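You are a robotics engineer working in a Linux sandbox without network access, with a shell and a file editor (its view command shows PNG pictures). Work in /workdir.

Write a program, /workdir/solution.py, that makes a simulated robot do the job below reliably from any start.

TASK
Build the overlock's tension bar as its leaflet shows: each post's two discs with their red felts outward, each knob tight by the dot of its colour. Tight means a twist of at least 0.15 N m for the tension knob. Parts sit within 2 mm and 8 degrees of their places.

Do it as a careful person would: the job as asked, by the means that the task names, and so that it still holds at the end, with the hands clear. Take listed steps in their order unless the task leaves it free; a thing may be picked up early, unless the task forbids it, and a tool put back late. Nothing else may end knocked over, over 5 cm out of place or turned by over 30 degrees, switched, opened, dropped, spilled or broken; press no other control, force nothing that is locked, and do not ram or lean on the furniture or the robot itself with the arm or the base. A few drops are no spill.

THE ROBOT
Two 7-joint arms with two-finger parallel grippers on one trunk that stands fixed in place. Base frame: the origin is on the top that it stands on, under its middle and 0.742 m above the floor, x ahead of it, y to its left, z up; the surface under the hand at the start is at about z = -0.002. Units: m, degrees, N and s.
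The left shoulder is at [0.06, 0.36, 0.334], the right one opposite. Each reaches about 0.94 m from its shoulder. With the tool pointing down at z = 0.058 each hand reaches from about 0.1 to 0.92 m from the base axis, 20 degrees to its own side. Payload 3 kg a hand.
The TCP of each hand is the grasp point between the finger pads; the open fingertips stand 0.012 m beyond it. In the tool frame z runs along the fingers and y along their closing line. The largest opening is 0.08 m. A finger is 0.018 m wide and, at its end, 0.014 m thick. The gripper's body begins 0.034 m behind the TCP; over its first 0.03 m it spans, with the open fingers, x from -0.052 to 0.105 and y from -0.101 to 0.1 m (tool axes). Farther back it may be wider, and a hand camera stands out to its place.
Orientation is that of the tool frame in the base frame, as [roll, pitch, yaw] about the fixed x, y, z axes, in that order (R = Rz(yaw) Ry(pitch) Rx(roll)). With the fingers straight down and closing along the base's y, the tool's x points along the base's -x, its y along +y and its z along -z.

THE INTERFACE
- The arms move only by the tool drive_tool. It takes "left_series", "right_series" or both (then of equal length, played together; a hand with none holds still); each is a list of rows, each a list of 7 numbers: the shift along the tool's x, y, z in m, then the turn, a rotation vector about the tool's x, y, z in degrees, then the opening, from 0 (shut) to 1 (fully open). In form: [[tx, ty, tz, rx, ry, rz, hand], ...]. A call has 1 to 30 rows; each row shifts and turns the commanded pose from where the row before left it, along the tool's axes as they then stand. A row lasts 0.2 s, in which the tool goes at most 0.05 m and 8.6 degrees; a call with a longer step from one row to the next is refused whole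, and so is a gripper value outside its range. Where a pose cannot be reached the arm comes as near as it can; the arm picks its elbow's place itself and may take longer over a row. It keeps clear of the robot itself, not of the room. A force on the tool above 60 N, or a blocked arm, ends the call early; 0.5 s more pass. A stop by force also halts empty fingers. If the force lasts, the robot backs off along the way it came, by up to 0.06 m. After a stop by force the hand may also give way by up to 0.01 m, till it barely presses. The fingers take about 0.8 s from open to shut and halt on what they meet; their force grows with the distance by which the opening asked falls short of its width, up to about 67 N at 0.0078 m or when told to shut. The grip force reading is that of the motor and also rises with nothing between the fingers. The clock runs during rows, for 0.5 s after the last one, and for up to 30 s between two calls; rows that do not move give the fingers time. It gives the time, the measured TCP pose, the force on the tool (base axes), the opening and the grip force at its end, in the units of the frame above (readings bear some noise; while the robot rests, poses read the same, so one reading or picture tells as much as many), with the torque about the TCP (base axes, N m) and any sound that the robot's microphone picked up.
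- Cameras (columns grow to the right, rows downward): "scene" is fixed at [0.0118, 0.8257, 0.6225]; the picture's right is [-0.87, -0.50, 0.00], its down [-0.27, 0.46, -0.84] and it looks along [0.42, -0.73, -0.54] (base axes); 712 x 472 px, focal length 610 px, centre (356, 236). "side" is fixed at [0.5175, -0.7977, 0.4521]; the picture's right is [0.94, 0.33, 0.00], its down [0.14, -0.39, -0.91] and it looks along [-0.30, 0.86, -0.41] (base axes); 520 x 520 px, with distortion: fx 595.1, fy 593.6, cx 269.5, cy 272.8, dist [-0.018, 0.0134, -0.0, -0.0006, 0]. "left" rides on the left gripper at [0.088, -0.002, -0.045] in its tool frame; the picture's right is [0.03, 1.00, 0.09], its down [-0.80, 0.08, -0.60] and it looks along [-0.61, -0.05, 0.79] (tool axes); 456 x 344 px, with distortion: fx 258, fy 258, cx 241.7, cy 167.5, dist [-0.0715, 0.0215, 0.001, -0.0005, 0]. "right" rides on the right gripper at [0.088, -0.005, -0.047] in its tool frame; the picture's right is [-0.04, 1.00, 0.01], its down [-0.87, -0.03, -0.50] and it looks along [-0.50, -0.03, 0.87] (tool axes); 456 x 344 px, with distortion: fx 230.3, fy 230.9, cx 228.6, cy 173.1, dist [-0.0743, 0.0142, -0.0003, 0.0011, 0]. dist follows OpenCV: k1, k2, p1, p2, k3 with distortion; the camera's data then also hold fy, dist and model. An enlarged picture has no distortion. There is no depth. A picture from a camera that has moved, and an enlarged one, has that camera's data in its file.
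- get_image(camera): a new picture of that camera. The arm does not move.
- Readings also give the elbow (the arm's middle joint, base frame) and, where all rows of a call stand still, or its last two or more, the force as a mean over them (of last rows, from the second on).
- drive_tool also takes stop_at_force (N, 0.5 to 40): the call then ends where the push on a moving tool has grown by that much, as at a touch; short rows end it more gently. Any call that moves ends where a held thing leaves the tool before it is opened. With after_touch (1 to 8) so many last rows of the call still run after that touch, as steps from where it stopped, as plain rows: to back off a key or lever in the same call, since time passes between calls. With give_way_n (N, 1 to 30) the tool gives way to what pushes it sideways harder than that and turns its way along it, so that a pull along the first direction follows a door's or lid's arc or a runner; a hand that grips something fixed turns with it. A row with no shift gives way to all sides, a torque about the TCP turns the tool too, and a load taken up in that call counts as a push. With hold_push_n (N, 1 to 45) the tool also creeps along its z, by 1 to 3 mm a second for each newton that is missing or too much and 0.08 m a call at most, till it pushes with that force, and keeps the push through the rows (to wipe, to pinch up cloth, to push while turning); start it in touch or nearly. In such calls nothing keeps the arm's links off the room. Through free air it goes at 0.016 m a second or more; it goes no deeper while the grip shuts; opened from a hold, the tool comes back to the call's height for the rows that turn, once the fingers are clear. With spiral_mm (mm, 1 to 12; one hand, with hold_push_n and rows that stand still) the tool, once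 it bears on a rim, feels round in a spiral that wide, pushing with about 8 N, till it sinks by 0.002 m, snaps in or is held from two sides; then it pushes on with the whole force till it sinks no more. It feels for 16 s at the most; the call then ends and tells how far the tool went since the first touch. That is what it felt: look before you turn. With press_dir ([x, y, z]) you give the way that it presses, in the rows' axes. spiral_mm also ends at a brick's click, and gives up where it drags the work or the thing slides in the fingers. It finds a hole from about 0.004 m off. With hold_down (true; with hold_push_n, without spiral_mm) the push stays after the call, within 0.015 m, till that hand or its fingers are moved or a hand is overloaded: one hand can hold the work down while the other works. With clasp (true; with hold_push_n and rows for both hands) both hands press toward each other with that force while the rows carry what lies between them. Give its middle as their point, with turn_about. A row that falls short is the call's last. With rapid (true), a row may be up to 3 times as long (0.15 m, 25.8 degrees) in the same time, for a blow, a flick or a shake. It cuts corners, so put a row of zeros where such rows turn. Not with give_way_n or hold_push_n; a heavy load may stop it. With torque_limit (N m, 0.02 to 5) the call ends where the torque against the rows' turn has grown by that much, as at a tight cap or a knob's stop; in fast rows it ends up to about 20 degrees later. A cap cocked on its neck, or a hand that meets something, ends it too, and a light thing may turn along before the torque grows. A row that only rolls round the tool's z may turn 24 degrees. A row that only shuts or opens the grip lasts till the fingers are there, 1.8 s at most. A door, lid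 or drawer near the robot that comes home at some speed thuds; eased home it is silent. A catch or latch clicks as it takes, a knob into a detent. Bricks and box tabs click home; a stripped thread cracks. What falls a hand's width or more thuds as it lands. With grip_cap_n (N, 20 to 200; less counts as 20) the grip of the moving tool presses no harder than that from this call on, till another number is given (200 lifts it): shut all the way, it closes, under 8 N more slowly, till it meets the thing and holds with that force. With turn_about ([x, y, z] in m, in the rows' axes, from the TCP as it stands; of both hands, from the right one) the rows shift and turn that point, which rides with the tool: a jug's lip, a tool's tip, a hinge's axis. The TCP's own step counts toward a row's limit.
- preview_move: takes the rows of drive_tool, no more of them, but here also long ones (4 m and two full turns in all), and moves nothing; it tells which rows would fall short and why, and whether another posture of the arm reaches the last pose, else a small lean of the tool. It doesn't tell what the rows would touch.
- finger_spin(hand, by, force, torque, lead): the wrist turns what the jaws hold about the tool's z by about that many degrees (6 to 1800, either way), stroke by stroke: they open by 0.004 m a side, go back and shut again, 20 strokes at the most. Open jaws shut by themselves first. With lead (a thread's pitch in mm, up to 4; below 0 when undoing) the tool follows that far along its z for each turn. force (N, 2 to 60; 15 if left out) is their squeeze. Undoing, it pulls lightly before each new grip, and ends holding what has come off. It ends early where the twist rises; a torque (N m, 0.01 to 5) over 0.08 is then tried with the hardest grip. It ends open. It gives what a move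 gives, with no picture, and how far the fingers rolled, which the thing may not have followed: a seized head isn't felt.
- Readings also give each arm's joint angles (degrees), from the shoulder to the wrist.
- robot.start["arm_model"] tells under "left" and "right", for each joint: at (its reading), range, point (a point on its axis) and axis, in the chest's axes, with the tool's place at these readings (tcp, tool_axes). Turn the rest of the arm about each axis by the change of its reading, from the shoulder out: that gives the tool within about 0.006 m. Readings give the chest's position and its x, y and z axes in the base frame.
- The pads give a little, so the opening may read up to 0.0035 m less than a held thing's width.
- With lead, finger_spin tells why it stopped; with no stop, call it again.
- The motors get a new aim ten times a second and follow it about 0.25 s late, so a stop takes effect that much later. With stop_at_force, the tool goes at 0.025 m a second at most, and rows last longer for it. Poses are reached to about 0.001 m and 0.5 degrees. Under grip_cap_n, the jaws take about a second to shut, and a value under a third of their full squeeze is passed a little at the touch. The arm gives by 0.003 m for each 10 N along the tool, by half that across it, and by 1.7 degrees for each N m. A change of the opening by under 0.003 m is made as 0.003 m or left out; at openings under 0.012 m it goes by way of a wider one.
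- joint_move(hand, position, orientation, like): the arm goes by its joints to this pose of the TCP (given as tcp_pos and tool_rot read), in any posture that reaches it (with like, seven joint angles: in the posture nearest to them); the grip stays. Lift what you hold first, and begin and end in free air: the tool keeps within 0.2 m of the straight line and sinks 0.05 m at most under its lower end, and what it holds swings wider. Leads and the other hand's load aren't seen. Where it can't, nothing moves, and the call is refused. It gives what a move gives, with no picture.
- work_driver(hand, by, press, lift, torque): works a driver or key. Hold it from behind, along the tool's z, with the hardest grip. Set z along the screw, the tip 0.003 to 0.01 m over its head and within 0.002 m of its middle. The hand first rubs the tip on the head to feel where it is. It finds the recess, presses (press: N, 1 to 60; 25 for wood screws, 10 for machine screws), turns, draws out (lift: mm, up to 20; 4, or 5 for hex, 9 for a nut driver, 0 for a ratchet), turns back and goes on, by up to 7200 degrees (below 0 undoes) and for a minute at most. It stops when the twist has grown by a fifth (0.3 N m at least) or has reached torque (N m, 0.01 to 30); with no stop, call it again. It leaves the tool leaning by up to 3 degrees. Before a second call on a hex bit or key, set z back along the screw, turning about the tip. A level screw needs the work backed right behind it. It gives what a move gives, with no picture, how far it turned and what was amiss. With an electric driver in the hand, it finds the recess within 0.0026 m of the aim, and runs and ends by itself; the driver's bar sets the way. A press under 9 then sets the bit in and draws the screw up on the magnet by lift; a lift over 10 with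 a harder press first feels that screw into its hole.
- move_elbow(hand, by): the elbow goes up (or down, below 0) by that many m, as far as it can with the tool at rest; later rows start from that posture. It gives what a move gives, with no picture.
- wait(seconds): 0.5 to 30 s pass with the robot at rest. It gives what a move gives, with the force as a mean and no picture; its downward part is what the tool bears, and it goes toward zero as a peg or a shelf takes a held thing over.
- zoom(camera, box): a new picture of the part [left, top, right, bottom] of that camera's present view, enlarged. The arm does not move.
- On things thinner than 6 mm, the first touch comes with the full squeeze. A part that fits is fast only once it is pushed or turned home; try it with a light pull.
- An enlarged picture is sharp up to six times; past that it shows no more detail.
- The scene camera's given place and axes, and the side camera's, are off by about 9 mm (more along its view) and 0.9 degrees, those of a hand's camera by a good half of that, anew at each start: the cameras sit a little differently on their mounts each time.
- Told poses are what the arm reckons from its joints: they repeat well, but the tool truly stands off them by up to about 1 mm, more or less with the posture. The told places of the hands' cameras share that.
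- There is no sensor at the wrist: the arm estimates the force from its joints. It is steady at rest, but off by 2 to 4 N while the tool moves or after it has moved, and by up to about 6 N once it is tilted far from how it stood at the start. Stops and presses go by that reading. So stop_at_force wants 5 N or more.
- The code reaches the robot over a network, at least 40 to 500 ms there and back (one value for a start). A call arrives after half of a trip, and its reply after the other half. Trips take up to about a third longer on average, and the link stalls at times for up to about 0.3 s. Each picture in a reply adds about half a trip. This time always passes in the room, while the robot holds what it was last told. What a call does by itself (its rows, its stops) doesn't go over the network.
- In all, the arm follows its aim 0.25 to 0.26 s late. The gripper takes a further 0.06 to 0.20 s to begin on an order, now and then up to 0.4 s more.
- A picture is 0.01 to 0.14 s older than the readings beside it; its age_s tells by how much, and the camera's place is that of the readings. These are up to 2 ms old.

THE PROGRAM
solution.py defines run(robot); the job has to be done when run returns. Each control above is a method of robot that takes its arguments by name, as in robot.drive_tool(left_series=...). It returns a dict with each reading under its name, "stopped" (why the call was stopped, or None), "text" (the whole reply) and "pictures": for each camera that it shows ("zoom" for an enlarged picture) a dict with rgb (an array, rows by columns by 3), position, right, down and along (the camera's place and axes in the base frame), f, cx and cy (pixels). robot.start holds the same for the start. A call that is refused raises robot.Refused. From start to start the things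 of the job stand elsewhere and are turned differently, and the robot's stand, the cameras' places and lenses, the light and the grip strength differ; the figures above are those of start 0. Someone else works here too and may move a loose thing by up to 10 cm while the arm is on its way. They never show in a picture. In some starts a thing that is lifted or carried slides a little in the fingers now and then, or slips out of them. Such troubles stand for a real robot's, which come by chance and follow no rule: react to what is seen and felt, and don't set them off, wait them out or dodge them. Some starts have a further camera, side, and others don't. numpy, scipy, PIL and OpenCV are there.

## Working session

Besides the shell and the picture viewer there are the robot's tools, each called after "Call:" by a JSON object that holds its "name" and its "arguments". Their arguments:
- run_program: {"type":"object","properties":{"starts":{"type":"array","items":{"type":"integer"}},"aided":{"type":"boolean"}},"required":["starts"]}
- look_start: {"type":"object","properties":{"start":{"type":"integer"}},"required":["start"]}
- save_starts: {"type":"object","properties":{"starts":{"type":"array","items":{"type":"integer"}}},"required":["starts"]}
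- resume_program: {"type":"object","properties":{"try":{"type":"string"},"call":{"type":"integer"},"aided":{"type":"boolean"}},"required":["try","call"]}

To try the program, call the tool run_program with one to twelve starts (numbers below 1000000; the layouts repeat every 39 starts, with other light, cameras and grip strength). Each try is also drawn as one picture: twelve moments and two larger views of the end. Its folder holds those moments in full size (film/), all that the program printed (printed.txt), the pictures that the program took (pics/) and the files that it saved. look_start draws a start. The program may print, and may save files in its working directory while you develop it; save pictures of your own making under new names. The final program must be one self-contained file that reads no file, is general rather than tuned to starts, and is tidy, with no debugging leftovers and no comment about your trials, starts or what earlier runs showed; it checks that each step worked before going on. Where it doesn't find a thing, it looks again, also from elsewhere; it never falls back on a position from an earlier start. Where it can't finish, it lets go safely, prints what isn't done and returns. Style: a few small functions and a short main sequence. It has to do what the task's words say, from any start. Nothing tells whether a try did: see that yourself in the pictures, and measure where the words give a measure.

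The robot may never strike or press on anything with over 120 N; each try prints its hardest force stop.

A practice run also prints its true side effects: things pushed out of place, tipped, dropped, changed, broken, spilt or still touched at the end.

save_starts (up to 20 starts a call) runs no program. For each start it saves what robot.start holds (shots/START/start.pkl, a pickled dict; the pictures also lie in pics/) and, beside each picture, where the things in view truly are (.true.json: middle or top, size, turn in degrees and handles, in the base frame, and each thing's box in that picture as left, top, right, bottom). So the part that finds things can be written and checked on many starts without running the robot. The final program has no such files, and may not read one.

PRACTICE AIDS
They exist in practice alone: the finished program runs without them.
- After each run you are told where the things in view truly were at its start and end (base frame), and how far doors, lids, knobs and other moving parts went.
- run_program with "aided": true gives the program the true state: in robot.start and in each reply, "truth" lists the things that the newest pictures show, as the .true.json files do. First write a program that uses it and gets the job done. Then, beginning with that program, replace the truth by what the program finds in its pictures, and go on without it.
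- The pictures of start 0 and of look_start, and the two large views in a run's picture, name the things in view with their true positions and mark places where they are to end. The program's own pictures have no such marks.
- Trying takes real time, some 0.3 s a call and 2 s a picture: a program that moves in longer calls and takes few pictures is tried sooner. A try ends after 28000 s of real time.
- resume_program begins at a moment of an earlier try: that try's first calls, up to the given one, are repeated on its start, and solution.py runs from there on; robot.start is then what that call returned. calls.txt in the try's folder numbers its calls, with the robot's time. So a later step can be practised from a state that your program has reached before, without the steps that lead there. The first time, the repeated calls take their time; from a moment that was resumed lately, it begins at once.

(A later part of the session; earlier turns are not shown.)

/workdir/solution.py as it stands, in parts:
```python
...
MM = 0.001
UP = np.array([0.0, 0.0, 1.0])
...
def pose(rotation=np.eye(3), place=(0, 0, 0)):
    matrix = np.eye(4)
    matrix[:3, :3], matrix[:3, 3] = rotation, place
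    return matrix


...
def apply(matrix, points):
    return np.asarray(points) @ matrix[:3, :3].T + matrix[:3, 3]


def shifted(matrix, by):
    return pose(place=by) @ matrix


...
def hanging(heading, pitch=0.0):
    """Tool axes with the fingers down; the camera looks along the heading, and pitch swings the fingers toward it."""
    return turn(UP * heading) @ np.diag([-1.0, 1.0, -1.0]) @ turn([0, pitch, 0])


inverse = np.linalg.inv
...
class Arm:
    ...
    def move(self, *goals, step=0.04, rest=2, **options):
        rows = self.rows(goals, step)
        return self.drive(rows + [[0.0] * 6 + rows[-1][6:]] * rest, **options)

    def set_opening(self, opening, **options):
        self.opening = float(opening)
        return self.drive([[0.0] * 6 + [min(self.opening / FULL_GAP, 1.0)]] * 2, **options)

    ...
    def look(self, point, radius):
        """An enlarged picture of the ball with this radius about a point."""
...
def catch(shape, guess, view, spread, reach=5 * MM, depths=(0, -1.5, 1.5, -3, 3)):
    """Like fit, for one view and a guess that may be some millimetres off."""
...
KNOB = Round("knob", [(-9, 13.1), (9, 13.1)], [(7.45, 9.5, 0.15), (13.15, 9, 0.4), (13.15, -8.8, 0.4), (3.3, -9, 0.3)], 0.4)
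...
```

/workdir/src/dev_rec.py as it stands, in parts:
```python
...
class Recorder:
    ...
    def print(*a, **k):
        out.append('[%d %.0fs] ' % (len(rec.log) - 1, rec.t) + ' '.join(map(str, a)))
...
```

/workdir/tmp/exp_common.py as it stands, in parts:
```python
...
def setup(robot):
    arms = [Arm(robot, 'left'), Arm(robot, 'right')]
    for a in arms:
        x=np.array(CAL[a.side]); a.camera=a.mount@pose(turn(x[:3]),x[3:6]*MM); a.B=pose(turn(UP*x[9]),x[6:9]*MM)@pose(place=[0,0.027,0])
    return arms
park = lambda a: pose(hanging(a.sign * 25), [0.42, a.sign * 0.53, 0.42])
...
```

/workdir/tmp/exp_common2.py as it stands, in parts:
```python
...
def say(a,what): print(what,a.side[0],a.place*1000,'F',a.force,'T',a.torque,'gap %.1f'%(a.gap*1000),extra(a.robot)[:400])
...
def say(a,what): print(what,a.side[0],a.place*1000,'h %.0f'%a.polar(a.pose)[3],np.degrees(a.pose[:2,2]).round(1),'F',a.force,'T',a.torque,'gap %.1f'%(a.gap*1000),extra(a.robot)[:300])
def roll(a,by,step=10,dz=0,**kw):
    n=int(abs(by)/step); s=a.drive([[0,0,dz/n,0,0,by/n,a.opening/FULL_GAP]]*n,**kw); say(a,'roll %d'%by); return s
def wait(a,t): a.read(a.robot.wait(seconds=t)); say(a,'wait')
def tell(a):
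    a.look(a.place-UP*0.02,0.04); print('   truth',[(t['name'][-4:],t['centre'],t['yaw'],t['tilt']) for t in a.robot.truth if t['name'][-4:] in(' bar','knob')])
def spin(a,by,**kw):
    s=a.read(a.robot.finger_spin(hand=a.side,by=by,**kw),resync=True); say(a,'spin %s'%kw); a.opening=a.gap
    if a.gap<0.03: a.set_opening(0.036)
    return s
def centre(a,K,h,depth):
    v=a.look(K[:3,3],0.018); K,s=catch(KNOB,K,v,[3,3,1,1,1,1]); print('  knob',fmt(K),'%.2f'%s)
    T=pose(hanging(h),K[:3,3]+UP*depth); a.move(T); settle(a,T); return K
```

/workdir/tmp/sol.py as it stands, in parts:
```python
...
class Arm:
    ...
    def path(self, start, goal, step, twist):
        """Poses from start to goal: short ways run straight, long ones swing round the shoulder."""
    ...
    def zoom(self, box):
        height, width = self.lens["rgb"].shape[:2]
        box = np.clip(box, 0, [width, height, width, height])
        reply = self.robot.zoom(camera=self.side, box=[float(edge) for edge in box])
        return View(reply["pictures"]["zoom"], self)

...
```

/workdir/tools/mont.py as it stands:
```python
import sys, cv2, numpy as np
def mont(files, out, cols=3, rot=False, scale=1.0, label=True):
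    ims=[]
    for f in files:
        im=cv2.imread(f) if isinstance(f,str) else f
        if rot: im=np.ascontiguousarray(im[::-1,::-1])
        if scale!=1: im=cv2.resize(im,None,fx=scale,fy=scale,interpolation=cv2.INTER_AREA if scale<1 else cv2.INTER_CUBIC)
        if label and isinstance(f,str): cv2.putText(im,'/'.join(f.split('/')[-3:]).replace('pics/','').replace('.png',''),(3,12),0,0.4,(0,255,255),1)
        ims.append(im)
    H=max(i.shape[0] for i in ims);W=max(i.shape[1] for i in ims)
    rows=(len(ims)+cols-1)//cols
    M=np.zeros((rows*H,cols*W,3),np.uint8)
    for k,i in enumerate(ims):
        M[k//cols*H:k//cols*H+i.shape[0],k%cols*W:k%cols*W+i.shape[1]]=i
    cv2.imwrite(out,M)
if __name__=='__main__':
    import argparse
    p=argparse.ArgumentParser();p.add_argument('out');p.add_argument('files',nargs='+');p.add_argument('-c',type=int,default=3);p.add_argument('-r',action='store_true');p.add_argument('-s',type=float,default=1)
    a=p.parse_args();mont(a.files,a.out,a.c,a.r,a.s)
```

```bash
cd /workdir && sed 's/stops so far: 2, the hardest at 80 N//' runs/017_start0/out.txt | cut -c1-230
```

```text
[6 172s]   knob [191.61 -67.08  65.52] ax [0.1 0.3] 0.94
[7 174s] settled 0 [0.0116 0.1186 0.0199] l [191.6 -67.2  67.5] h -0 [0.  0.1] F [-1.2  0.1 -0.2] T [-0.01  0.03 -0.2 ] gap 35.9 
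[8 175s] shut 20.0 l [191.7 -67.1  67.5] h 0 [0.  0.1] F [-1.   0.2 -0.2] T [ 0.    0.01 -0.18] gap 26.9 
[9 177s] wait l [191.7 -67.1  67.5] h 0 [0.  0.1] F [-1.2  0.1 -0.2] T [ 0.    0.   -0.18] gap 26.9 
[10 178s] roll 20 l [191.7 -67.   67.5] h -20 [-0.1  0. ] F [0.7 0.9 0.7] T [-0.15 -0.01 -0.13] gap 26.9 
[11 180s] roll 20 l [191.7 -66.9  67.4] h -40 [-0.1  0.1] F [-0.7 -1.7  1.5] T [ 0.08 -0.05 -0.18] gap 26.9 
[12 181s] roll 20 l [191.7 -66.8  67.3] h -60 [-0.   0.1] F [-1.  -0.5  0.1] T [ 0.03 -0.17 -0.01] gap 26.9 
[13 182s] roll 20 l [191.8 -66.8  67.3] h -80 [-0.   0.1] F [-1.5 -0.6  0.3] T [ 0.1  -0.17  0.06] gap 26.9 
[15 184s]    truth [(' bar', [0.212, 0.023, 0.028], 80.0, 0), ('knob', [0.192, -0.068, 0.066], -65.0, 0), ('knob', [0.357, 0.296, 0.015], 167.0, 0), ('knob', [0.284, 0.377, 0.015], 3.0, 0)]
[16 184s]   knob [191.41 -66.5   65.66] ax [ 0.  -0.2] 0.92
[17 188s] settled 0 [ 0.0088 -0.0963  0.2624] l [191.4 -66.4  67.4] h 0 [-0.1 -0.1] F [-0.4 -1.4 -1.6] T [ 0.1   0.01 -0.14] gap 35.9 
[18 189s] shut 67.5 l [191.3 -66.8  67.4] h 0 [-0.2 -0.1] F [-1.  -3.3 -1.2] T [ 0.02 -0.02 -0.06] gap 26.5 
[19 191s] wait l [191.3 -66.8  67.4] h 0 [-0.3 -0.1] F [-0.9 -3.2 -0.5] T [ 0.04  0.03 -0.06] gap 26.2 
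[20 192s] roll 20 l [191.3 -66.6  67.4] h -20 [-0.2  0.1] F [-1.6 -0.2  0.7] T [ 0.03 -0.05 -0.13] gap 26.2 
[21 194s] roll 20 l [191.4 -66.4  67.3] h -40 [-0.1  0.2] F [-1.6  0.   0.2] T [ 0.11 -0.31 -0.09] gap 26.2 
[22 195s] roll 20 l [191.5 -66.3  67.2] h -60 [-0.   0.2] F [-0.6 -1.1 -0.2] T [ 0.14  0.08 -0.17] gap 26.2 
[23 197s] roll 20 l [191.7 -66.2  67.2] h -80 [-0.   0.1] F [-0.5 -0.7 -0.7] T [ 0.   -0.15 -0.08] gap 26.2 
[25 198s]    truth [(' bar', [0.212, 0.024, 0.028], 80.0, 0), ('knob', [0.192, -0.067, 0.066], -147.0, 0), ('knob', [0.357, 0.296, 0.015], 167.0, 0), ('knob', [0.284, 0.377, 0.015], 3.0, 0)]
[26 198s]   knob [191.35 -66.15  65.5 ] ax [ 0.1 -0.3] 0.92
[31 206s] settled 3 [0.6543 0.4501 0.0029] l [190.7 -66.6  74.5] h -0 [-0.2  0. ] F [-0.2 -0.3 -0.9] T [ 0.06  0.04 -0.19] gap 36.1 
[32 207s] shut 18.6 l [190.7 -66.7  74.5] h 0 [-0.2 -0. ] F [-0.4 -0.2 -0.9] T [ 0.04  0.03 -0.16] gap 25.4 
[33 209s] wait l [190.7 -66.7  74.5] h 0 [-0.2 -0. ] F [-0.4  0.  -0.8] T [ 0.04  0.04 -0.14] gap 25.4 
[34 210s] roll 20 l [190.7 -66.4  74.5] h -20 [-0.2  0.1] F [-0.5  0.4 -1.3] T [ 0.02 -0.03 -0.15] gap 25.4 
[35 213s] roll 20 l [190.9 -66.1  74.4] h -40 [-0.2  0.2] F [-0.9 -0.2 -0.8] T [-0.07 -0.01 -0.11] gap 25.4 
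[36 214s] roll 20 l [191.  -65.7  74.3] h -60 [-0.1  0.3] F [ 1.1  0.6 -4.9] T [-0.05  0.03 -0.22] gap 25.4 
[37 216s] roll 20 l [191.2 -65.6  74.2] h -80 [-0.1  0.2] F [ 1.9 -0.4 -4.1] T [ 0.08 -0.01  0.02] gap 25.4 
[39 218s]    truth [(' bar', [0.211, 0.024, 0.028], 80.0, 0), ('knob', [0.192, -0.067, 0.066], 134.0, 0), ('knob', [0.357, 0.296, 0.015], 167.0, 0), ('knob', [0.284, 0.377, 0.015], 3.0, 0)]
[40 218s]   knob [191.15 -66.01  65.38] ax [ 0.2 -0.2] 0.90
[45 226s] settled 3 [-0.4455 -0.1106  0.4834] l [191.6 -65.9  73.9] h -0 [-0.1  0.2] F [ 0.  -0.2 -0.3] T [-0.03 -0.06 -0.02] gap 36.3 
[46 228s] shut 66.9 l [192.2 -66.5  74.2] h -0 [-0.1  0.2] F [ 0.   0.1 -0.6] T [-0.06  0.04 -0.11] gap 25.6 
[47 229s] wait l [192.3 -66.5  74.2] h -0 [-0.1  0.2] F [ 0.4  0.1 -0.8] T [-0.07  0.06 -0.12] gap 25.6 
[48 231s] roll 20 l [192.2 -66.6  74.2] h -20 [-0.1  0. ] F [ 0.5 -3.7 -0.8] T [ 0.22  0.04 -0.1 ] gap 25.6 
[49 232s] roll 20 l [192.1 -66.8  74.1] h -40 [0. 0.] F [ 0.5 -3.1 -0.8] T [-0.08  0.03 -0.24] gap 25.6 
[50 234s] roll 20 l [191.8 -66.9  74.1] h -60 [-0. -0.] F [ 0.3 -4.7 -0.3] T [ 0.03 -0.02 -0.11] gap 25.4 
[51 235s] roll 20 l [191.6 -67.1  73.9] h -80 [-0. -0.] F [ 1.2 -5.9 -1.1] T [ 0.16 -0.01 -0.17] gap 25.4 
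[53 237s]    truth [(' bar', [0.211, 0.024, 0.028], 80.0, 0), ('knob', [0.192, -0.067, 0.065], 54.0, 0), ('knob', [0.357, 0.296, 0.015], 167.0, 0), ('knob', [0.284, 0.377, 0.015], 3.0, 0)]
```

```bash
cd /workdir && cat > tmp/exp.py <<'E'


def run(robot):
    L,R=arms=setup(robot); K=pose(place=[0.192,-0.0675,0.066]); L=R
    for depth,op,h in ((0.002,0.0245,171),(0.002,0.0,171),(0.009,0.0245,171),(0.009,0.0,171),(0.009,0.0245,60),(0.009,0,60)):
        K=centre(L,K,h,depth); L.set_opening(op); say(L,'shut %s'%robot.last['right_gripper_force']); wait(L,1)
        for k in range(3):
            if roll(L,25,5): break
        L.set_opening(0.036)
    tell(L)
E
cat src/[0-9]*.py tmp/exp_common.py tmp/exp_common2.py tmp/exp.py src/dev_rec.py > solution.py
```

```text
(no output)
```

Call:
{"name": "resume_program", "arguments": {"try": "015_start0", "call": 121, "aided": true}}

```text
start 0: the program ran to its end; ended at 258 s after 70 calls; force stops 2, the hardest at 107 N; side effects: none; picture: runs/018_start0/film.png
truly, at the start (base frame, m): tension bar middle [0.214, 0.026, 0.028], turned 81.0 degrees; tension disc middle [0.351, -0.134, 0.017], turned -83.0 degrees; tension disc middle [0.439, -0.117, 0.017], turned 107.0 degrees; needle spring middle [0.391, 0.36, 0.014], turned -153.0 degrees; tension disc middle [0.449, -0.168, 0.017], turned -70.0 degrees; tension disc middle [0.361, -0.185, 0.017], turned 99.0 degrees; needle spring middle [0.234, 0.327, 0.014], turned 43.0 degrees; tension disc middle [0.371, -0.237, 0.017], turned -80.0 degrees; tension disc middle [0.46, -0.219, 0.017], turned -91.0 degrees; looper spring middle [0.227, 0.255, 0.014], turned -56.0 degrees; tension disc middle [0.469, -0.27, 0.017], turned 97.0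 degrees; tension disc middle [0.381, -0.287, 0.017], turned -86.0 degrees; looper spring middle [0.455, -0.312, 0.006], turned 19.0 degrees; tension knob middle [0.34, 0.347, 0.015], turned -105.0 degrees; tension knob middle [0.356, 0.299, 0.015], turned 167.0 degrees; tension knob middle [0.282, 0.378, 0.015], turned 3.0 degrees
truly, at the end (base frame, m): tension bar middle [0.209, 0.015, 0.028], turned 79.0 degrees; tension disc middle [0.189, -0.075, 0.03], turned -87.0 degrees; tension disc middle [0.439, -0.117, 0.017], turned 107.0 degrees; needle spring middle [0.188, -0.075, 0.044], turned -170.0 degrees; tension disc middle [0.449, -0.168, 0.017], turned -70.0 degrees; tension disc middle [0.188, -0.075, 0.034], turned 89.0 degrees; needle spring middle [0.235, 0.326, 0.014], turned 43.0 degrees; tension disc middle [0.371, -0.237, 0.017], turned -80.0 degrees; tension disc middle [0.46, -0.219, 0.017], turned -91.0 degrees; looper spring middle [0.228, 0.254, 0.014], turned -56.0 degrees; tension disc middle [0.469, -0.27, 0.017], turned 97.0 degrees; tension disc middle [0.381, -0.287, 0.017], turned -86.0 degrees; looper spring middle [0.455, -0.312, 0.006], turned 19.0 degrees; tension knob middle [0.189, -0.076, 0.065], turned -50.0 degrees; tension knob middle [0.357, 0.296, 0.015], turned 167.0 degrees; tension knob middle [0.284, 0.377, 0.015], turned 3.0 degrees
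real 159 s [70 258s]    truth [(' bar', [0.209, 0.015, 0.028], 79.0, 0), ('knob', [0.189, -0.076, 0.065], -50.0, 0), ('knob', [0.357, 0.296, 0.015], 167.0, 0), ('knob', [0.284, 0.377, 0.015], 3.0, 0)]
```

```bash
cd /workdir && sed 's/stops so far: 2, the hardest at 80 N//' runs/018_start0/out.txt | grep -v settled | cut -c1-230
```

```text
[3 0s]   knob [192.36 -67.77  66.4 ] ax [ 0.4 -0.1] 0.92
[9 165s] shut 18.8 r [192.4 -67.8  67.8] h 171 [-0.1 -0.3] F [-2.8 -0.7 -1. ] T [-0.13 -0.27  0.04] gap 26.9 
[10 167s] wait r [192.4 -67.8  67.8] h 171 [-0.1 -0.2] F [-3.  -0.7 -1.1] T [-0.1  -0.27  0.03] gap 26.9 
[11 168s] roll 25 r [192.3 -68.1  67.7] h 146 [-0.3 -0.2] F [ 1.6 -1.3  2.4] T [-0.05 -0.07  0.02] gap 26.9 
[12 170s] roll 25 r [192.1 -68.3  67.6] h 121 [-0.3 -0.2] F [-3.7 -4.   5.7] T [-0.13 -0.2   0.08] gap 26.9 
[13 172s] roll 25 r [191.8 -67.9  67.4] h 96 [-0.2 -0. ] F [-2.1 -2.7 -2.1] T [ 0.04 -0.3  -0.06] gap 26.9 
[15 174s]   knob [191.72 -68.19  66.27] ax [ 0.2 -0. ] 0.96
[19 181s] shut 67.5 r [191.7 -67.7  68.9] h 171 [-0.1 -0.3] F [-0.1  3.2  0.7] T [-0.03 -0.11  0.  ] gap 26.9 
[20 183s] wait r [191.7 -67.7  68.9] h 171 [-0.1 -0.3] F [0.1 3.4 0.9] T [-0.04 -0.1   0.  ] gap 26.9 
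[21 184s] roll 25 r [191.7 -67.8  68.8] h 146 [-0.2 -0.1] F [-0.4  0.9  1.7] T [-0.04 -0.22 -0.01] gap 26.9 
[22 186s] roll 25 r [191.7 -67.8  68.7] h 121 [-0.1 -0.1] F [-1.4  3.8  1.8] T [-0.42 -0.02 -0.05] gap 26.9 
[23 188s] roll 25 r [191.7 -67.8  68.6] h 96 [-0.1 -0.1] F [1.2 3.2 0. ] T [-0.3   0.    0.08] gap 26.9 
[25 189s]   knob [191.68 -68.58  66.07] ax [0.2 0. ] 0.95
[31 198s] shut 18.4 r [191.2 -67.8  75.1] h 171 [ 0.1 -0.3] F [-1.2  0.6  0.1] T [-0.01 -0.1   0.09] gap 26.5 
[32 200s] wait r [191.2 -67.8  75.1] h 171 [ 0.1 -0.3] F [-1.   0.7  0.1] T [-0.02 -0.09  0.08] gap 26.5 
[33 201s] roll 25 r [190.7 -69.8  74.8] h 146 [-0.3 -0.3] F [-2.   0.4 -3.2] T [-0.13 -0.05 -0.02] gap 26.5 
[34 203s] roll 25 r [190.5 -69.5  75. ] h 121 [-0.4 -0.1] F [-0.3  0.8 -7.8] T [ 0.03 -0.09 -0.05] gap 26.5 
[35 205s] roll 25 r [191.7 -69.9  74.8] h 96 [-0.2 -0. ] F [-1.8  0.3 -6.7] T [-0.11 -0.38 -0.05] gap 26.5 
[37 207s]   knob [191.48 -71.1   65.83] ax [0.2 0. ] 0.94
[43 216s] shut 66.6 r [191.8 -70.4  75.3] h 171 [-0.3 -0.1] F [-0.4 -2.1  7.4] T [0.1  0.   0.03] gap 25.8 
[44 218s] wait r [191.8 -70.4  75.3] h 171 [-0.3 -0.1] F [-0.4 -2.1  7.3] T [0.1  0.02 0.03] gap 25.8 
[45 219s] roll 25 r [191.2 -70.9  75. ] h 146 [-0.4 -0.2] F [-4.4 -5.9 17.2] T [ 0.16 -0.28 -0.01] gap 25.6 
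[46 221s] roll 25 r [190.1 -71.8  74.9] h 125 [-0.3 -0.2] F [ -0.5   4.5 -10.2] T [-0.34  0.09 -0.17] gap 25.6 stops so far: 3, the hardest at 99 N stopped in row 5 (right hand): the force on the tool passed its limit at 99 N 
[48 224s]   knob [189.82 -75.94  65.99] ax [ 0.5 -0.2] 0.39
[52 232s] shut 18.2 r [189.9 -75.6  74.5] h 60 [-0.4  0. ] F [-3.4  1.6  2.8] T [ 0.24 -0.23 -0.06] gap 25.8 stops so far: 4, the hardest at 107 N
[53 233s] wait r [189.9 -75.6  74.5] h 60 [-0.5  0.1] F [-4.7 -0.3  7.1] T [ 0.29 -0.23 -0.05] gap 25.8 stops so far: 4, the hardest at 107 N
[54 235s] roll 25 r [189.9 -75.6  74.4] h 35 [-0.5  0. ] F [-3.7  7.8  0.8] T [-0.22 -0.19  0.04] gap 25.8 stops so far: 4, the hardest at 107 N
[55 237s] roll 25 r [189.8 -75.5  74.2] h 10 [-0.1 -0.1] F [-3.4  2.2 -1.5] T [ 0.32 -0.29  0.09] gap 25.8 stops so far: 4, the hardest at 107 N
[56 238s] roll 25 r [189.9 -75.4  74.1] h -15 [-0.2 -0.1] F [-3.1  4.3 -0.8] T [ 0.14 -0.13  0.05] gap 25.8 stops so far: 4, the hardest at 107 N
[58 240s]   knob [189.31 -75.22  64.91] ax [ 0.2 -0.1] 0.92
[64 249s] shut 66.7 r [189.5 -75.1  73.5] h 60 [-0.2 -0.3] F [ 0.6 -1.5  0.6] T [ 0.06 -0.08  0.09] gap 25.0 stops so far: 4, the hardest at 107 N
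[65 251s] wait r [189.5 -75.1  73.5] h 60 [-0.3 -0.3] F [ 1.1 -0.8 -0.2] T [ 0.08 -0.09  0.08] gap 25.0 stops so far: 4, the hardest at 107 N
[66 252s] roll 25 r [189.  -75.1  73.4] h 35 [-0.4 -0.3] F [-5.  -5.2 15.2] T [-0.04 -0.29  0.03] gap 25.0 stops so far: 4, the hardest at 107 N
[67 254s] roll 25 r [188.9 -75.2  73.3] h 10 [-0.5 -0.4] F [-0.2 -2.9 -0.4] T [ 0.13 -0.15 -0.09] gap 25.0 stops so far: 4, the hardest at 107 N
[68 256s] roll 25 r [188.9 -75.9  73.3] h -15 [-0.5 -0.3] F [-0.4  0.2 -8.1] T [-0.06 -0.15 -0.08] gap 25.0 stops so far: 4, the hardest at 107 N
[70 258s]    truth [(' bar', [0.209, 0.015, 0.028], 79.0, 0), ('knob', [0.189, -0.076, 0.065], -50.0, 0), ('knob', [0.357, 0.296, 0.015], 167.0, 0), ('knob', [0.284, 0.377, 0.015], 3.0, 0)]
```

```bash
cd /workdir && cat > tmp/exp.py <<'E'


def run(robot):
    L,R=arms=setup(robot); a=L
    for shape,P in ((KNOB,pose(place=[0.355,0.299,0.0148])),):
        a.opening=2*shape.radius+0.008
        a.move(pose(hanging(0),P[:3,3]+UP*0.12),pose(hanging(0),P[:3,3]+UP*0.03))
        for dx,top_z in [(0,z) for z in (8,6,4,2,1,0,-1,-2,-3,-4,-5)]+[(x,z) for z in (4,-4.5) for x in (1,2,4,-2,-4)]:
            v=a.look(P[:3,3],0.02); P,s=catch(shape,P,v,[2,2,.05,.1,.1,1],depths=(0,))
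            a.move(pose(hanging(0),P[:3,3]+[dx*MM,0,shape.half+top_z*MM])); H=inverse(a.pose)@P
            a.set_opening(0); g=a.gap; F=a.force
            v=a.look(P[:3,3],0.02); P,s=catch(shape,P,v,[2,2,.05,.1,.1,1],depths=(0,))
            print(dx,top_z,'before',(H[:3,3]*1000).round(1),'after',((inverse(a.pose)@P)[:3,3]*1000).round(1),'%.2f gap %.1f'%(s,g*1000),F)
            a.set_opening(2*shape.radius+0.008)
    a.opening=0.08; a.move(shifted(a.aim,UP*0.1))
    for s in (-1,1): a.look(apply(a.pose,[0,s*0.04,0]),0.012)
E
cat src/[0-9]*.py tmp/exp_common.py tmp/exp_common2.py tmp/exp.py src/dev_rec.py > solution.py
```

```text
(no output)
```

Call:
{"name": "resume_program", "arguments": {"try": "012_start0", "call": 82, "aided": true}}

```text
start 0: the program ran to its end; ended at 208 s after 111 calls; force stops 0; side effects: none; picture: runs/019_start0/film.png
truly, at the start (base frame, m): tension bar middle [0.214, 0.026, 0.028], turned 81.0 degrees; tension disc middle [0.351, -0.134, 0.017], turned -83.0 degrees; tension disc middle [0.439, -0.117, 0.017], turned 107.0 degrees; needle spring middle [0.391, 0.36, 0.014], turned -153.0 degrees; tension disc middle [0.449, -0.168, 0.017], turned -70.0 degrees; tension disc middle [0.361, -0.185, 0.017], turned 99.0 degrees; needle spring middle [0.234, 0.327, 0.014], turned 43.0 degrees; tension disc middle [0.371, -0.237, 0.017], turned -80.0 degrees; tension disc middle [0.46, -0.219, 0.017], turned -91.0 degrees; looper spring middle [0.227, 0.255, 0.014], turned -56.0 degrees; tension disc middle [0.469, -0.27, 0.017], turned 97.0 degrees; tension disc middle [0.381, -0.287, 0.017], turned -86.0 degrees; looper spring middle [0.455, -0.312, 0.006], turned 19.0 degrees; tension knob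 middle [0.34, 0.347, 0.015], turned -105.0 degrees; tension knob middle [0.356, 0.299, 0.015], turned 167.0 degrees; tension knob middle [0.282, 0.378, 0.015], turned 3.0 degrees
truly, at the end (base frame, m): tension bar middle [0.214, 0.026, 0.028], turned 81.0 degrees; tension disc middle [0.197, -0.065, 0.03], turned -85.0 degrees; tension disc middle [0.439, -0.117, 0.017], turned 107.0 degrees; needle spring middle [0.197, -0.066, 0.044], turned -167.0 degrees; tension disc middle [0.449, -0.168, 0.017], turned -70.0 degrees; tension disc middle [0.197, -0.065, 0.034], turned 91.0 degrees; needle spring middle [0.247, 0.314, 0.014], turned 41.0 degrees; tension disc middle [0.371, -0.237, 0.017], turned -80.0 degrees; tension disc middle [0.46, -0.219, 0.017], turned -91.0 degrees; looper spring middle [0.239, 0.242, 0.014], turned -58.0 degrees; tension disc middle [0.469, -0.27, 0.017], turned 97.0 degrees; tension disc middle [0.381, -0.287, 0.017], turned -86.0 degrees; looper spring middle [0.455, -0.312, 0.006], turned 19.0 degrees; tension knob middle [0.355, 0.334, 0.015], turned -107.0 degrees; tension knob middle [0.373, 0.262, 0.015], turned 175.0 degrees; tension knob middle [0.299, 0.368, 0.015], turned 1.0 degrees
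real 194 s [107 204s] -4 -4.5 before [-2.1 -0.1  8.4] after [-0.8 -0.5  8.6] 0.93 gap 25.2 [-1.4 -1.4 17.4]
```

```bash
cd /workdir && cut -c1-200 runs/019_start0/out.txt; python - <<'E'
import sys; sys.path.insert(0,'/workdir/tools')
from dev import *
mont([np.uint8(255*np.clip(cv2.imread(f)/120,0,1)**0.7) for f in sorted(glob.glob('runs/019_start0/pics/*zoom.png'))[-2:]],'tmp/a.png',2,rot=True,scale=1.4)
E
```

```text
[7 112s] 0 8 before [-0.2  0.9 15.7] after [-0.1  0.4 15.8] 0.96 gap 23.9 [-0.7  0.   0.6]
[12 117s] 0 6 before [-0.1  0.6 13.7] after [ 0.6  0.1 13.7] 0.95 gap 25.6 [-0.2  0.6 -0.5]
[17 121s] 0 4 before [ 0.8 -0.  11.7] after [-0.4 -0.1 11.7] 0.96 gap 25.4 [ 0.1  0.  -0.2]
[22 126s] 0 2 before [0.2 0.9 9.5] after [ 0.1 -0.3  9.5] 0.96 gap 25.6 [-0.3 -0.4  0.3]
[27 130s] 0 1 before [0.4 0.4 8.3] after [ 0.1 -0.1  8.4] 0.96 gap 25.6 [-0.5 -1.   0.5]
[32 135s] 0 0 before [0.8 0.9 7.4] after [ 0.9 -0.4  7.4] 0.96 gap 25.6 [-1.3 -0.6  1.1]
[37 140s] 0 -1 before [0.6 0.6 6.1] after [ 0.3 -0.3  6.2] 0.96 gap 25.6 [-1.9 -0.7  0.3]
[42 144s] 0 -2 before [0.7 0.2 5.2] after [ 0.5 -0.1  5.2] 0.96 gap 25.6 [-2.6  0.1  0.1]
[47 148s] 0 -3 before [0.6 0.5 4.7] after [ 0.9 -0.3  4.7] 0.96 gap 25.8 [-1.9  0.7 -0.3]
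[52 153s] 0 -4 before [0.4 0.7 3.7] after [ 0.4 -0.2  3.7] 0.97 gap 26.7 [-1.5  1.7  0.1]
[57 157s] 0 -5 before [ 0.1 -0.1  2.8] after [ 0.7 -0.4  3. ] 0.96 gap 26.7 [-1.8  0.4 -0.4]
[62 162s] 1 4 before [ 1.5  0.4 11.6] after [ 1.4 -0.3 11.5] 0.95 gap 25.4 [-1.  -0.2 -1.6]
[67 166s] 2 4 before [ 2.9  0.3 11.5] after [ 2.8 -0.1 11.5] 0.95 gap 25.4 [-1.5 -0.5 -1.4]
[72 170s] 4 4 before [ 4.7  0.5 11.5] after [ 4.4 -0.2 11.5] 0.94 gap 25.4 [-1.5 -0.3 -0.6]
[77 175s] -2 4 before [-0.9  0.5 11.5] after [-1.3 -0.2 11.4] 0.96 gap 25.4 [ 0.8 -0.7 -0.3]
[82 179s] -4 4 before [-2.9  0.8 11.3] after [-3.3 -0.1 11.3] 0.97 gap 25.2 [ 0.8 -0.3 -0.6]
[87 183s] 1 -4.5 before [2.2 1.4 8.2] after [-0.8 -0.2  8.3] 0.96 gap 25.4 [-3.3 -1.9 17.9]
[92 188s] 2 -4.5 before [4.  0.5 8.4] after [-1.2 -0.4  8.5] 0.96 gap 25.4 [-0.6  0.1 16.9]
[97 194s] 4 -4.5 before [4.5 0.7 8.3] after [-1.2 -0.1  8.6] 0.95 gap 25.4 [-2.6  0.5 19.7]
[102 199s] -2 -4.5 before [-0.5  0.2  8.4] after [-1.4  0.   8.5] 0.96 gap 25.2 [-2.2 -0.1 17.6]
[107 204s] -4 -4.5 before [-2.1 -0.1  8.4] after [-0.8 -0.5  8.6] 0.93 gap 25.2 [-1.4 -1.4 17.4]
```

View /workdir/tmp/a.png

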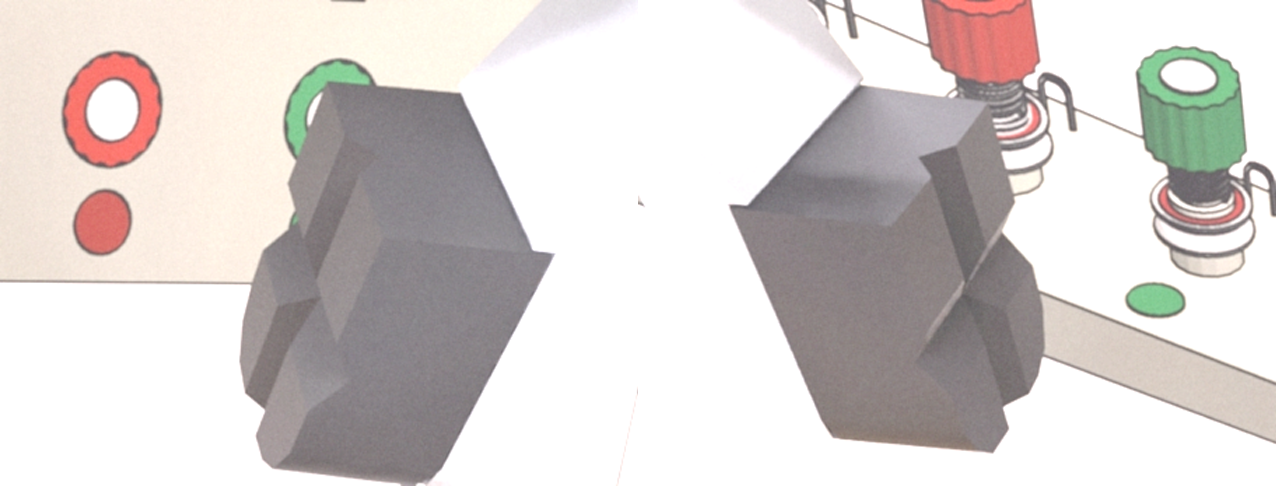

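```bash
cd /workdir && cat > tmp/exp.py <<'E'


def run(robot):
    L,R=arms=setup(robot); K=pose(place=[0.192,-0.0675,0.066]); a=R
    for k in range(7):
        K=centre(a,K,200,0.001); a.set_opening(0.0245)
        s=roll(a,220,22,dz=220/360*MM,torque_limit=0.3)
        a.set_opening(0.036)
        if s: break
    K=centre(a,K,200,0.001); tell(a)
    spin(a,1800,lead=1.0,torque=0.25); K=centre(a,K,171,0.001); tell(a)
    a.set_opening(0); wait(a,1)
    for k in range(8): roll(a,3,1.5); tell(a)
    a.set_opening(0.036); tell(a)
E
cat src/[0-9]*.py tmp/exp_common.py tmp/exp_common2.py tmp/exp.py src/dev_rec.py > solution.py
```

```text
(no output)
```

Call:
{"name": "resume_program", "arguments": {"try": "015_start0", "call": 121, "aided": true}}

```text
start 0: the program ran to its end; ended at 356 s after 106 calls; force stops 7, the hardest at 75 N; side effects: none; picture: runs/020_start0/film.png
truly, at the start (base frame, m): tension bar middle [0.214, 0.026, 0.028], turned 81.0 degrees; tension disc middle [0.351, -0.134, 0.017], turned -83.0 degrees; tension disc middle [0.439, -0.117, 0.017], turned 107.0 degrees; needle spring middle [0.391, 0.36, 0.014], turned -153.0 degrees; tension disc middle [0.449, -0.168, 0.017], turned -70.0 degrees; tension disc middle [0.361, -0.185, 0.017], turned 99.0 degrees; needle spring middle [0.234, 0.327, 0.014], turned 43.0 degrees; tension disc middle [0.371, -0.237, 0.017], turned -80.0 degrees; tension disc middle [0.46, -0.219, 0.017], turned -91.0 degrees; looper spring middle [0.227, 0.255, 0.014], turned -56.0 degrees; tension disc middle [0.469, -0.27, 0.017], turned 97.0 degrees; tension disc middle [0.381, -0.287, 0.017], turned -86.0 degrees; looper spring middle [0.455, -0.312, 0.006], turned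 19.0 degrees; tension knob middle [0.34, 0.347, 0.015], turned -105.0 degrees; tension knob middle [0.356, 0.299, 0.015], turned 167.0 degrees; tension knob middle [0.282, 0.378, 0.015], turned 3.0 degrees
truly, at the end (base frame, m): tension bar middle [0.202, 0.011, 0.028], turned 78.0 degrees; tension disc middle [0.18, -0.078, 0.029], turned -89.0 degrees; tension disc middle [0.439, -0.117, 0.017], turned 107.0 degrees; needle spring middle [0.18, -0.079, 0.043], turned -171.0 degrees; tension disc middle [0.449, -0.168, 0.017], turned -70.0 degrees; tension disc middle [0.179, -0.078, 0.033], turned 87.0 degrees; needle spring middle [0.235, 0.326, 0.014], turned 43.0 degrees; tension disc middle [0.371, -0.237, 0.017], turned -80.0 degrees; tension disc middle [0.46, -0.219, 0.017], turned -91.0 degrees; looper spring middle [0.228, 0.254, 0.014], turned -56.0 degrees; tension disc middle [0.469, -0.27, 0.017], turned 97.0 degrees; tension disc middle [0.381, -0.287, 0.017], turned -86.0 degrees; looper spring middle [0.455, -0.312, 0.006], turned 19.0 degrees; tension knob middle [0.179, -0.079, 0.061], turned 123.0 degrees; tension knob middle [0.357, 0.296, 0.015], turned 167.0 degrees; tension knob middle [0.284, 0.377, 0.015], turned 3.0 degrees
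real 210 s [106 356s]    truth [(' bar', [0.202, 0.011, 0.028], 78.0, 0), ('knob', [0.179, -0.079, 0.061], 123.0, 0), ('knob', [0.357, 0.296, 0.015], 167.0, 0), ('knob', [0.284, 0.377, 0.015], 3.0, 0)]
```

```bash
cd /workdir && sed 's/stops so far: 2, the hardest at 80 N//; s/, (.knob., .0.357.*//' runs/020_start0/out.txt | grep -v settled | cut -c1-330
```

```text
[3 0s]   knob [192.36 -67.77  66.4 ] ax [ 0.4 -0.1] 0.92
[10 168s] roll 220 r [191.9 -67.8  65.8] h -20 [-0.3  0. ] F [-4.7  0.1  0.3] T [ 0.02 -0.24 -0.02] gap 26.2 
[12 170s]   knob [190.88 -67.21  65.31] ax [ 0.2 -0. ] 0.92
[20 186s] roll 220 r [191.8 -67.6  65.9] h -21 [-0.1 -0.1] F [ 3.2 -0.2  1.1] T [-0.11 -0.24  0.07] gap 26.5 
[22 188s]   knob [190.65 -67.06  64.76] ax [0.1 0. ] 0.92
[30 204s] roll 220 r [191.4 -67.6  64.6] h -21 [-0.1 -0.1] F [ 2.5 -0.9 -0.9] T [ 0.08 -0.03  0.02] gap 26.7 
[32 206s]   knob [190.09 -67.09  64.05] ax [0.  0.1] 0.91
[40 222s] roll 220 r [191.1 -67.7  64.6] h -21 [-0.3  0. ] F [4.1 0.4 3. ] T [-0.03 -0.14  0.02] gap 26.9 
[42 224s]   knob [189.23 -66.96  63.59] ax [0.  0.1] 0.90
[50 241s] roll 220 r [189.7 -67.5  63.8] h -21 [-0.1  0. ] F [-2.   0.8 -0.2] T [-0.05 -0.12  0.07] gap 27.1 
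[52 242s]   knob [189.24 -67.07  62.83] ax [ 0. -0.] 0.92
[59 258s] roll 220 r [190.6 -67.5  63.3] h -21 [-0.2 -0. ] F [3.2 0.2 0.7] T [-0.14 -0.21  0.09] gap 26.9 
[61 259s]   knob [189.41 -67.17  62.26] ax [0.  0.1] 0.92
[69 276s] roll 220 r [189.6 -67.6  62.7] h -21 [-0.  -0.1] F [-1.4  1.5  0.5] T [-0.05 -0.14  0.14] gap 26.7 
[71 277s]   knob [189.4  -67.16  61.5 ] ax [0.  0.1] 0.92
[78 289s]    truth [(' bar', [0.21, 0.024, 0.028], 79.0, 0), ('knob', [0.19, -0.067, 0.062], -84.0, 0)
[79 330s] spin {'lead': 1.0, 'torque': 0.25} r [189.5 -67.9  60.5] h 115 [ 0.1 -0.4] F [-0.2  0.3  1.3] T [-0.02 -0.02  0.02] gap 40.9  fingers rolled: 490.0 strokes: 5 stopped: the twist at the wrist rose to the torque asked for
[80 330s]   knob [189.93 -68.46  60.49] ax [-0.1  0.2] 0.94
[86 337s]    truth [(' bar', [0.21, 0.023, 0.028], 79.0, 0), ('knob', [0.19, -0.068, 0.061], 128.0, 0)
[88 340s] wait r [189.2 -70.2  62.2] h 171 [-0.1 -0.1] F [ -0.8   3.7 -10.7] T [-0.71 -0.32  0.06] gap 26.5 
[89 342s] roll 3 r [189.  -70.5  62.2] h 168 [0.1 0.1] F [-0.9  1.6 -6.5] T [ 0.62 -0.03 -0.28] gap 26.2 stops so far: 3, the hardest at 80 N stopped in row 2 (right hand): the force on the tool passed its limit at 75 N 
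[90 342s]    truth [(' bar', [0.209, 0.02, 0.028], 79.0, 0), ('knob', [0.188, -0.07, 0.061], 127.0, 0)
[91 344s] roll 3 r [187.8 -71.3  61.8] h 166 [0.  0.2] F [ 1.3 -2.  -1.8] T [ 0.8   0.32 -0.26] gap 26.2 stops so far: 4, the hardest at 80 N stopped in row 2 (right hand): the force on the tool passed its limit at 60 N 
[92 344s]    truth [(' bar', [0.208, 0.02, 0.028], 79.0, 0), ('knob', [0.187, -0.071, 0.061], 126.0, 0)
[93 345s] roll 3 r [187.5 -71.8  61.6] h 164 [-0.   0.3] F [-2.7 -8.9 12.2] T [ 0.3   0.13 -0.19] gap 26.0 stops so far: 4, the hardest at 80 N
[94 345s]    truth [(' bar', [0.208, 0.019, 0.028], 79.0, 0), ('knob', [0.187, -0.071, 0.061], 124.0, 0)
[95 346s] roll 3 r [186.7 -71.9  61.7] h 161 [-0.2  0.4] F [ 1.3  5.5 -9.2] T [-0.25  0.05 -0.35] gap 25.6 stops so far: 5, the hardest at 80 N stopped in row 2 (right hand): the force on the tool passed its limit at 68 N 
[96 346s]    truth [(' bar', [0.207, 0.019, 0.028], 79.0, 0), ('knob', [0.186, -0.071, 0.061], 124.0, 0)
[97 348s] roll 3 r [185.7 -73.   61.3] h 159 [-0.2  0.5] F [-0.9 -1.2 -3. ] T [ 0.23 -0.11 -0.21] gap 25.6 stops so far: 6, the hardest at 80 N stopped in row 2 (right hand): the force on the tool passed its limit at 74 N 
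[98 348s]    truth [(' bar', [0.206, 0.018, 0.028], 78.0, 0), ('knob', [0.184, -0.073, 0.061], 123.0, 0)
[99 349s] roll 3 r [184.4 -74.5  60.9] h 159 [-0.5  0.7] F [-0.8 -2.5 -6.4] T [ 0.58 -0.13 -0.28] gap 25.6 stops so far: 7, the hardest at 80 N stopped in row 1 (right hand): the force on the tool passed its limit at 75 N 
[100 349s]    truth [(' bar', [0.205, 0.016, 0.028], 78.0, 0), ('knob', [0.182, -0.075, 0.061], 123.0, 0)
[101 351s] roll 3 r [183.2 -76.2  60.3] h 159 [-0.7  0.8] F [-0.2 -1.8 -6.6] T [ 0.42  0.06 -0.29] gap 25.6 stops so far: 8, the hardest at 80 N stopped in row 1 (right hand): the force on the tool passed its limit at 74 N 
[102 351s]    truth [(' bar', [0.204, 0.015, 0.028], 78.0, 0), ('knob', [0.182, -0.076, 0.061], 123.0, 0)
[103 354s] roll 3 r [181.5 -78.6  59.6] h 159 [-0.8  1. ] F [-0.7 -1.3 -2. ] T [ 0.48 -0.08 -0.28] gap 25.6 stops so far: 9, the hardest at 80 N stopped in row 1 (right hand): the force on the tool passed its limit at 70 N 
[104 354s]    truth [(' bar', [0.203, 0.012, 0.028], 78.0, 0), ('knob', [0.18, -0.078, 0.061], 123.0, 0)
[106 356s]    truth [(' bar', [0.202, 0.011, 0.028], 78.0, 0), ('knob', [0.179, -0.079, 0.061], 123.0, 0)
```

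```bash
cd /workdir && cat > tmp/exp.py <<'E'


def run(robot):
    L,R=arms=setup(robot); K=pose(place=[0.190,-0.068,0.0605])
    R.move(shifted(R.aim,UP*0.08),pose(hanging(0),[0.36,-0.3,0.3]),park(R))
    a=L; L.opening=0.036; L.move(pose(hanging(0),[0.36,0.3,0.3]),pose(hanging(-9),K[:3,3]+UP*0.08),pose(hanging(-9),K[:3,3]+UP*0.03))
    for depth,h in ((0.001,0),(0.009,0),(0.001,171),(0.009,171)):
        K=centre(a,K,h,depth); a.set_opening(0); wait(a,2)
        for k in range(3):
            if roll(a,3,1.5): break
        wait(a,2); a.set_opening(0.036); tell(a)
E
cat src/[0-9]*.py tmp/exp_common.py tmp/exp_common2.py tmp/exp.py src/dev_rec.py > solution.py
```

```text
(no output)
```

Call:
{"name": "resume_program", "arguments": {"try": "020_start0", "call": 207, "aided": true}}

```text
start 0: the program ran to its end; ended at 430 s after 61 calls; force stops 0; side effects: none; picture: runs/021_start0/film.png
truly, at the start (base frame, m): tension bar middle [0.214, 0.026, 0.028], turned 81.0 degrees; tension disc middle [0.351, -0.134, 0.017], turned -83.0 degrees; tension disc middle [0.439, -0.117, 0.017], turned 107.0 degrees; needle spring middle [0.391, 0.36, 0.014], turned -153.0 degrees; tension disc middle [0.449, -0.168, 0.017], turned -70.0 degrees; tension disc middle [0.361, -0.185, 0.017], turned 99.0 degrees; needle spring middle [0.234, 0.327, 0.014], turned 43.0 degrees; tension disc middle [0.371, -0.237, 0.017], turned -80.0 degrees; tension disc middle [0.46, -0.219, 0.017], turned -91.0 degrees; looper spring middle [0.227, 0.255, 0.014], turned -56.0 degrees; tension disc middle [0.469, -0.27, 0.017], turned 97.0 degrees; tension disc middle [0.381, -0.287, 0.017], turned -86.0 degrees; looper spring middle [0.455, -0.312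, 0.006], turned 19.0 degrees; tension knob middle [0.34, 0.347, 0.015], turned -105.0 degrees; tension knob middle [0.356, 0.299, 0.015], turned 167.0 degrees; tension knob middle [0.282, 0.378, 0.015], turned 3.0 degrees
truly, at the end (base frame, m): tension bar middle [0.209, 0.023, 0.028], turned 78.0 degrees; tension disc middle [0.187, -0.067, 0.029], turned -88.0 degrees; tension disc middle [0.439, -0.117, 0.017], turned 107.0 degrees; needle spring middle [0.188, -0.068, 0.043], turned -171.0 degrees; tension disc middle [0.449, -0.168, 0.017], turned -70.0 degrees; tension disc middle [0.187, -0.067, 0.033], turned 87.0 degrees; needle spring middle [0.235, 0.326, 0.014], turned 43.0 degrees; tension disc middle [0.371, -0.237, 0.017], turned -80.0 degrees; tension disc middle [0.46, -0.219, 0.017], turned -91.0 degrees; looper spring middle [0.228, 0.254, 0.014], turned -56.0 degrees; tension disc middle [0.469, -0.27, 0.017], turned 97.0 degrees; tension disc middle [0.381, -0.287, 0.017], turned -86.0 degrees; looper spring middle [0.455, -0.312, 0.006], turned 19.0 degrees; tension knob middle [0.187, -0.068, 0.061], turned 94.0 degrees; tension knob middle [0.357, 0.296, 0.015], turned 167.0 degrees; tension knob middle [0.284, 0.377, 0.015], turned 3.0 degrees
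real 106 s [61 429s]    truth [(' bar', [0.209, 0.023, 0.028], 78.0, 0), ('knob', [0.187, -0.068, 0.061], 94.0, 0), ('knob', [0.357, 0.296, 0.015], 167.0, 0), ('knob', [0.284, 0.377, 0.015], 3.0, 0)]
```

```bash
cd /workdir && sed 's/stops so far: 2, the hardest at 80 N//; s/, (.knob., .0.357.*//' runs/021_start0/out.txt | grep -v settled | cut -c1-250
```

```text
[6 353s]   knob [189.25 -67.14  59.84] ax [0.1 0.3] 0.94
[13 363s] wait l [188.7 -67.   60.6] h 0 [0.  0.1] F [-2.4 -1.1  0.1] T [-0.01 -0.28 -0.24] gap 26.9 
[14 364s] roll 3 l [188.7 -67.   60.6] h -2 [0.  0.1] F [-1.7 -2.1 -0.4] T [ 0.11 -0.26  0.28] gap 26.9 
[15 365s] roll 3 l [188.7 -67.   60.6] h -5 [0.1 0.2] F [-2.8  4.3  1.8] T [-0.19  0.26  0.16] gap 26.9 
[16 366s] roll 3 l [188.7 -66.9  60.6] h -8 [0.  0.2] F [-3.2  5.4  2.6] T [-0.63  0.22 -0.08] gap 26.9 
[17 369s] wait l [188.7 -67.1  60.6] h -9 [0.  0.2] F [-2.  -0.9 -0.3] T [ 0.86 -0.32  0.  ] gap 26.9 
[19 370s]    truth [(' bar', [0.21, 0.023, 0.028], 79.0, 0), ('knob', [0.19, -0.068, 0.061], 119.0, 0)
[20 370s]   knob [188.76 -67.4   60.3 ] ax [0.1 0.1] 0.95
[27 381s] wait l [189.3 -67.3  69.3] h 0 [-0.   0.4] F [-1.4 -2.4 -1.1] T [-0.22 -0.06 -0.31] gap 25.4 
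[28 382s] roll 3 l [189.3 -67.3  69.3] h -2 [-0.1  0.2] F [-1.6 -0.5 -1. ] T [ 0.12 -0.27  0.48] gap 25.4 
[29 384s] roll 3 l [189.3 -67.2  69.3] h -5 [-0.1  0.1] F [-2.1  0.   0.3] T [-0.25  0.21  0.13] gap 25.4 
[30 385s] roll 3 l [189.2 -67.2  69.4] h -8 [-0.1  0. ] F [-1.1  1.9  2.8] T [-0.24  0.25  0.37] gap 25.4 
[31 387s] wait l [189.2 -67.2  69.5] h -8 [-0.1  0. ] F [-0.5 -5.8 -1.5] T [ 0.49 -0.31  0.02] gap 25.4 
[33 389s]    truth [(' bar', [0.21, 0.023, 0.028], 79.0, 0), ('knob', [0.19, -0.068, 0.061], 111.0, 0)
[34 389s]   knob [189.08 -67.4   60.11] ax [0.  0.2] 0.94
[41 404s] wait l [188.7 -67.1  60.4] h -189 [0.1 0.2] F [-0.3  7.4  5. ] T [-0.76  0.49 -0.42] gap 26.9 
[42 405s] roll 3 l [188.2 -67.1  60.3] h -191 [0.1 0.2] F [-1.5  5.9  1.7] T [-0.33  0.3   0.21] gap 26.9 
[43 406s] roll 3 l [188.2 -67.1  60.3] h -194 [0.1 0.2] F [-2.7  2.  -0.7] T [0.26 0.04 0.5 ] gap 26.9 
[44 407s] roll 3 l [188.2 -67.1  60.3] h -197 [0.1 0.2] F [-3.5  1.6  0.1] T [ 0.57 -0.36  0.56] gap 26.9 
[45 409s] wait l [187.6 -67.2  60.3] h -198 [-0.   0.2] F [-6.2 -0.1  0. ] T [ 0.83 -0.69  0.11] gap 26.9 
[47 412s]    truth [(' bar', [0.209, 0.023, 0.028], 79.0, 0), ('knob', [0.188, -0.068, 0.061], 102.0, 0)
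[48 412s]   knob [187.97 -67.42  60.33] ax [0.  0.1] 0.93
[55 422s] wait l [188.1 -67.6  69.3] h -189 [-0.1  0.2] F [-0.5 -1.2 -0.3] T [ 0.29 -0.46 -0.16] gap 25.0 
[56 423s] roll 3 l [187.8 -67.6  69.3] h -191 [-0.1  0.2] F [-1.  -3.6 -0.5] T [ 0.6  -0.06  0.57] gap 25.0 
[57 424s] roll 3 l [187.6 -67.4  69.2] h -194 [-0.1  0.1] F [-3.2 -3.4 -1.1] T [ 0.52 -0.24  0.56] gap 25.0 
[58 425s] roll 3 l [187.5 -67.5  69.2] h -196 [-0.1  0. ] F [-0.9  2.5  3.3] T [-0.55  0.28  0.54] gap 25.0 
[59 428s] wait l [187.4 -67.5  69.2] h -197 [-0.1  0. ] F [-2.5 -1.7 -1.1] T [ 0.66 -0.25  0.33] gap 25.0 
[61 429s]    truth [(' bar', [0.209, 0.023, 0.028], 78.0, 0), ('knob', [0.187, -0.068, 0.061], 94.0, 0)
```

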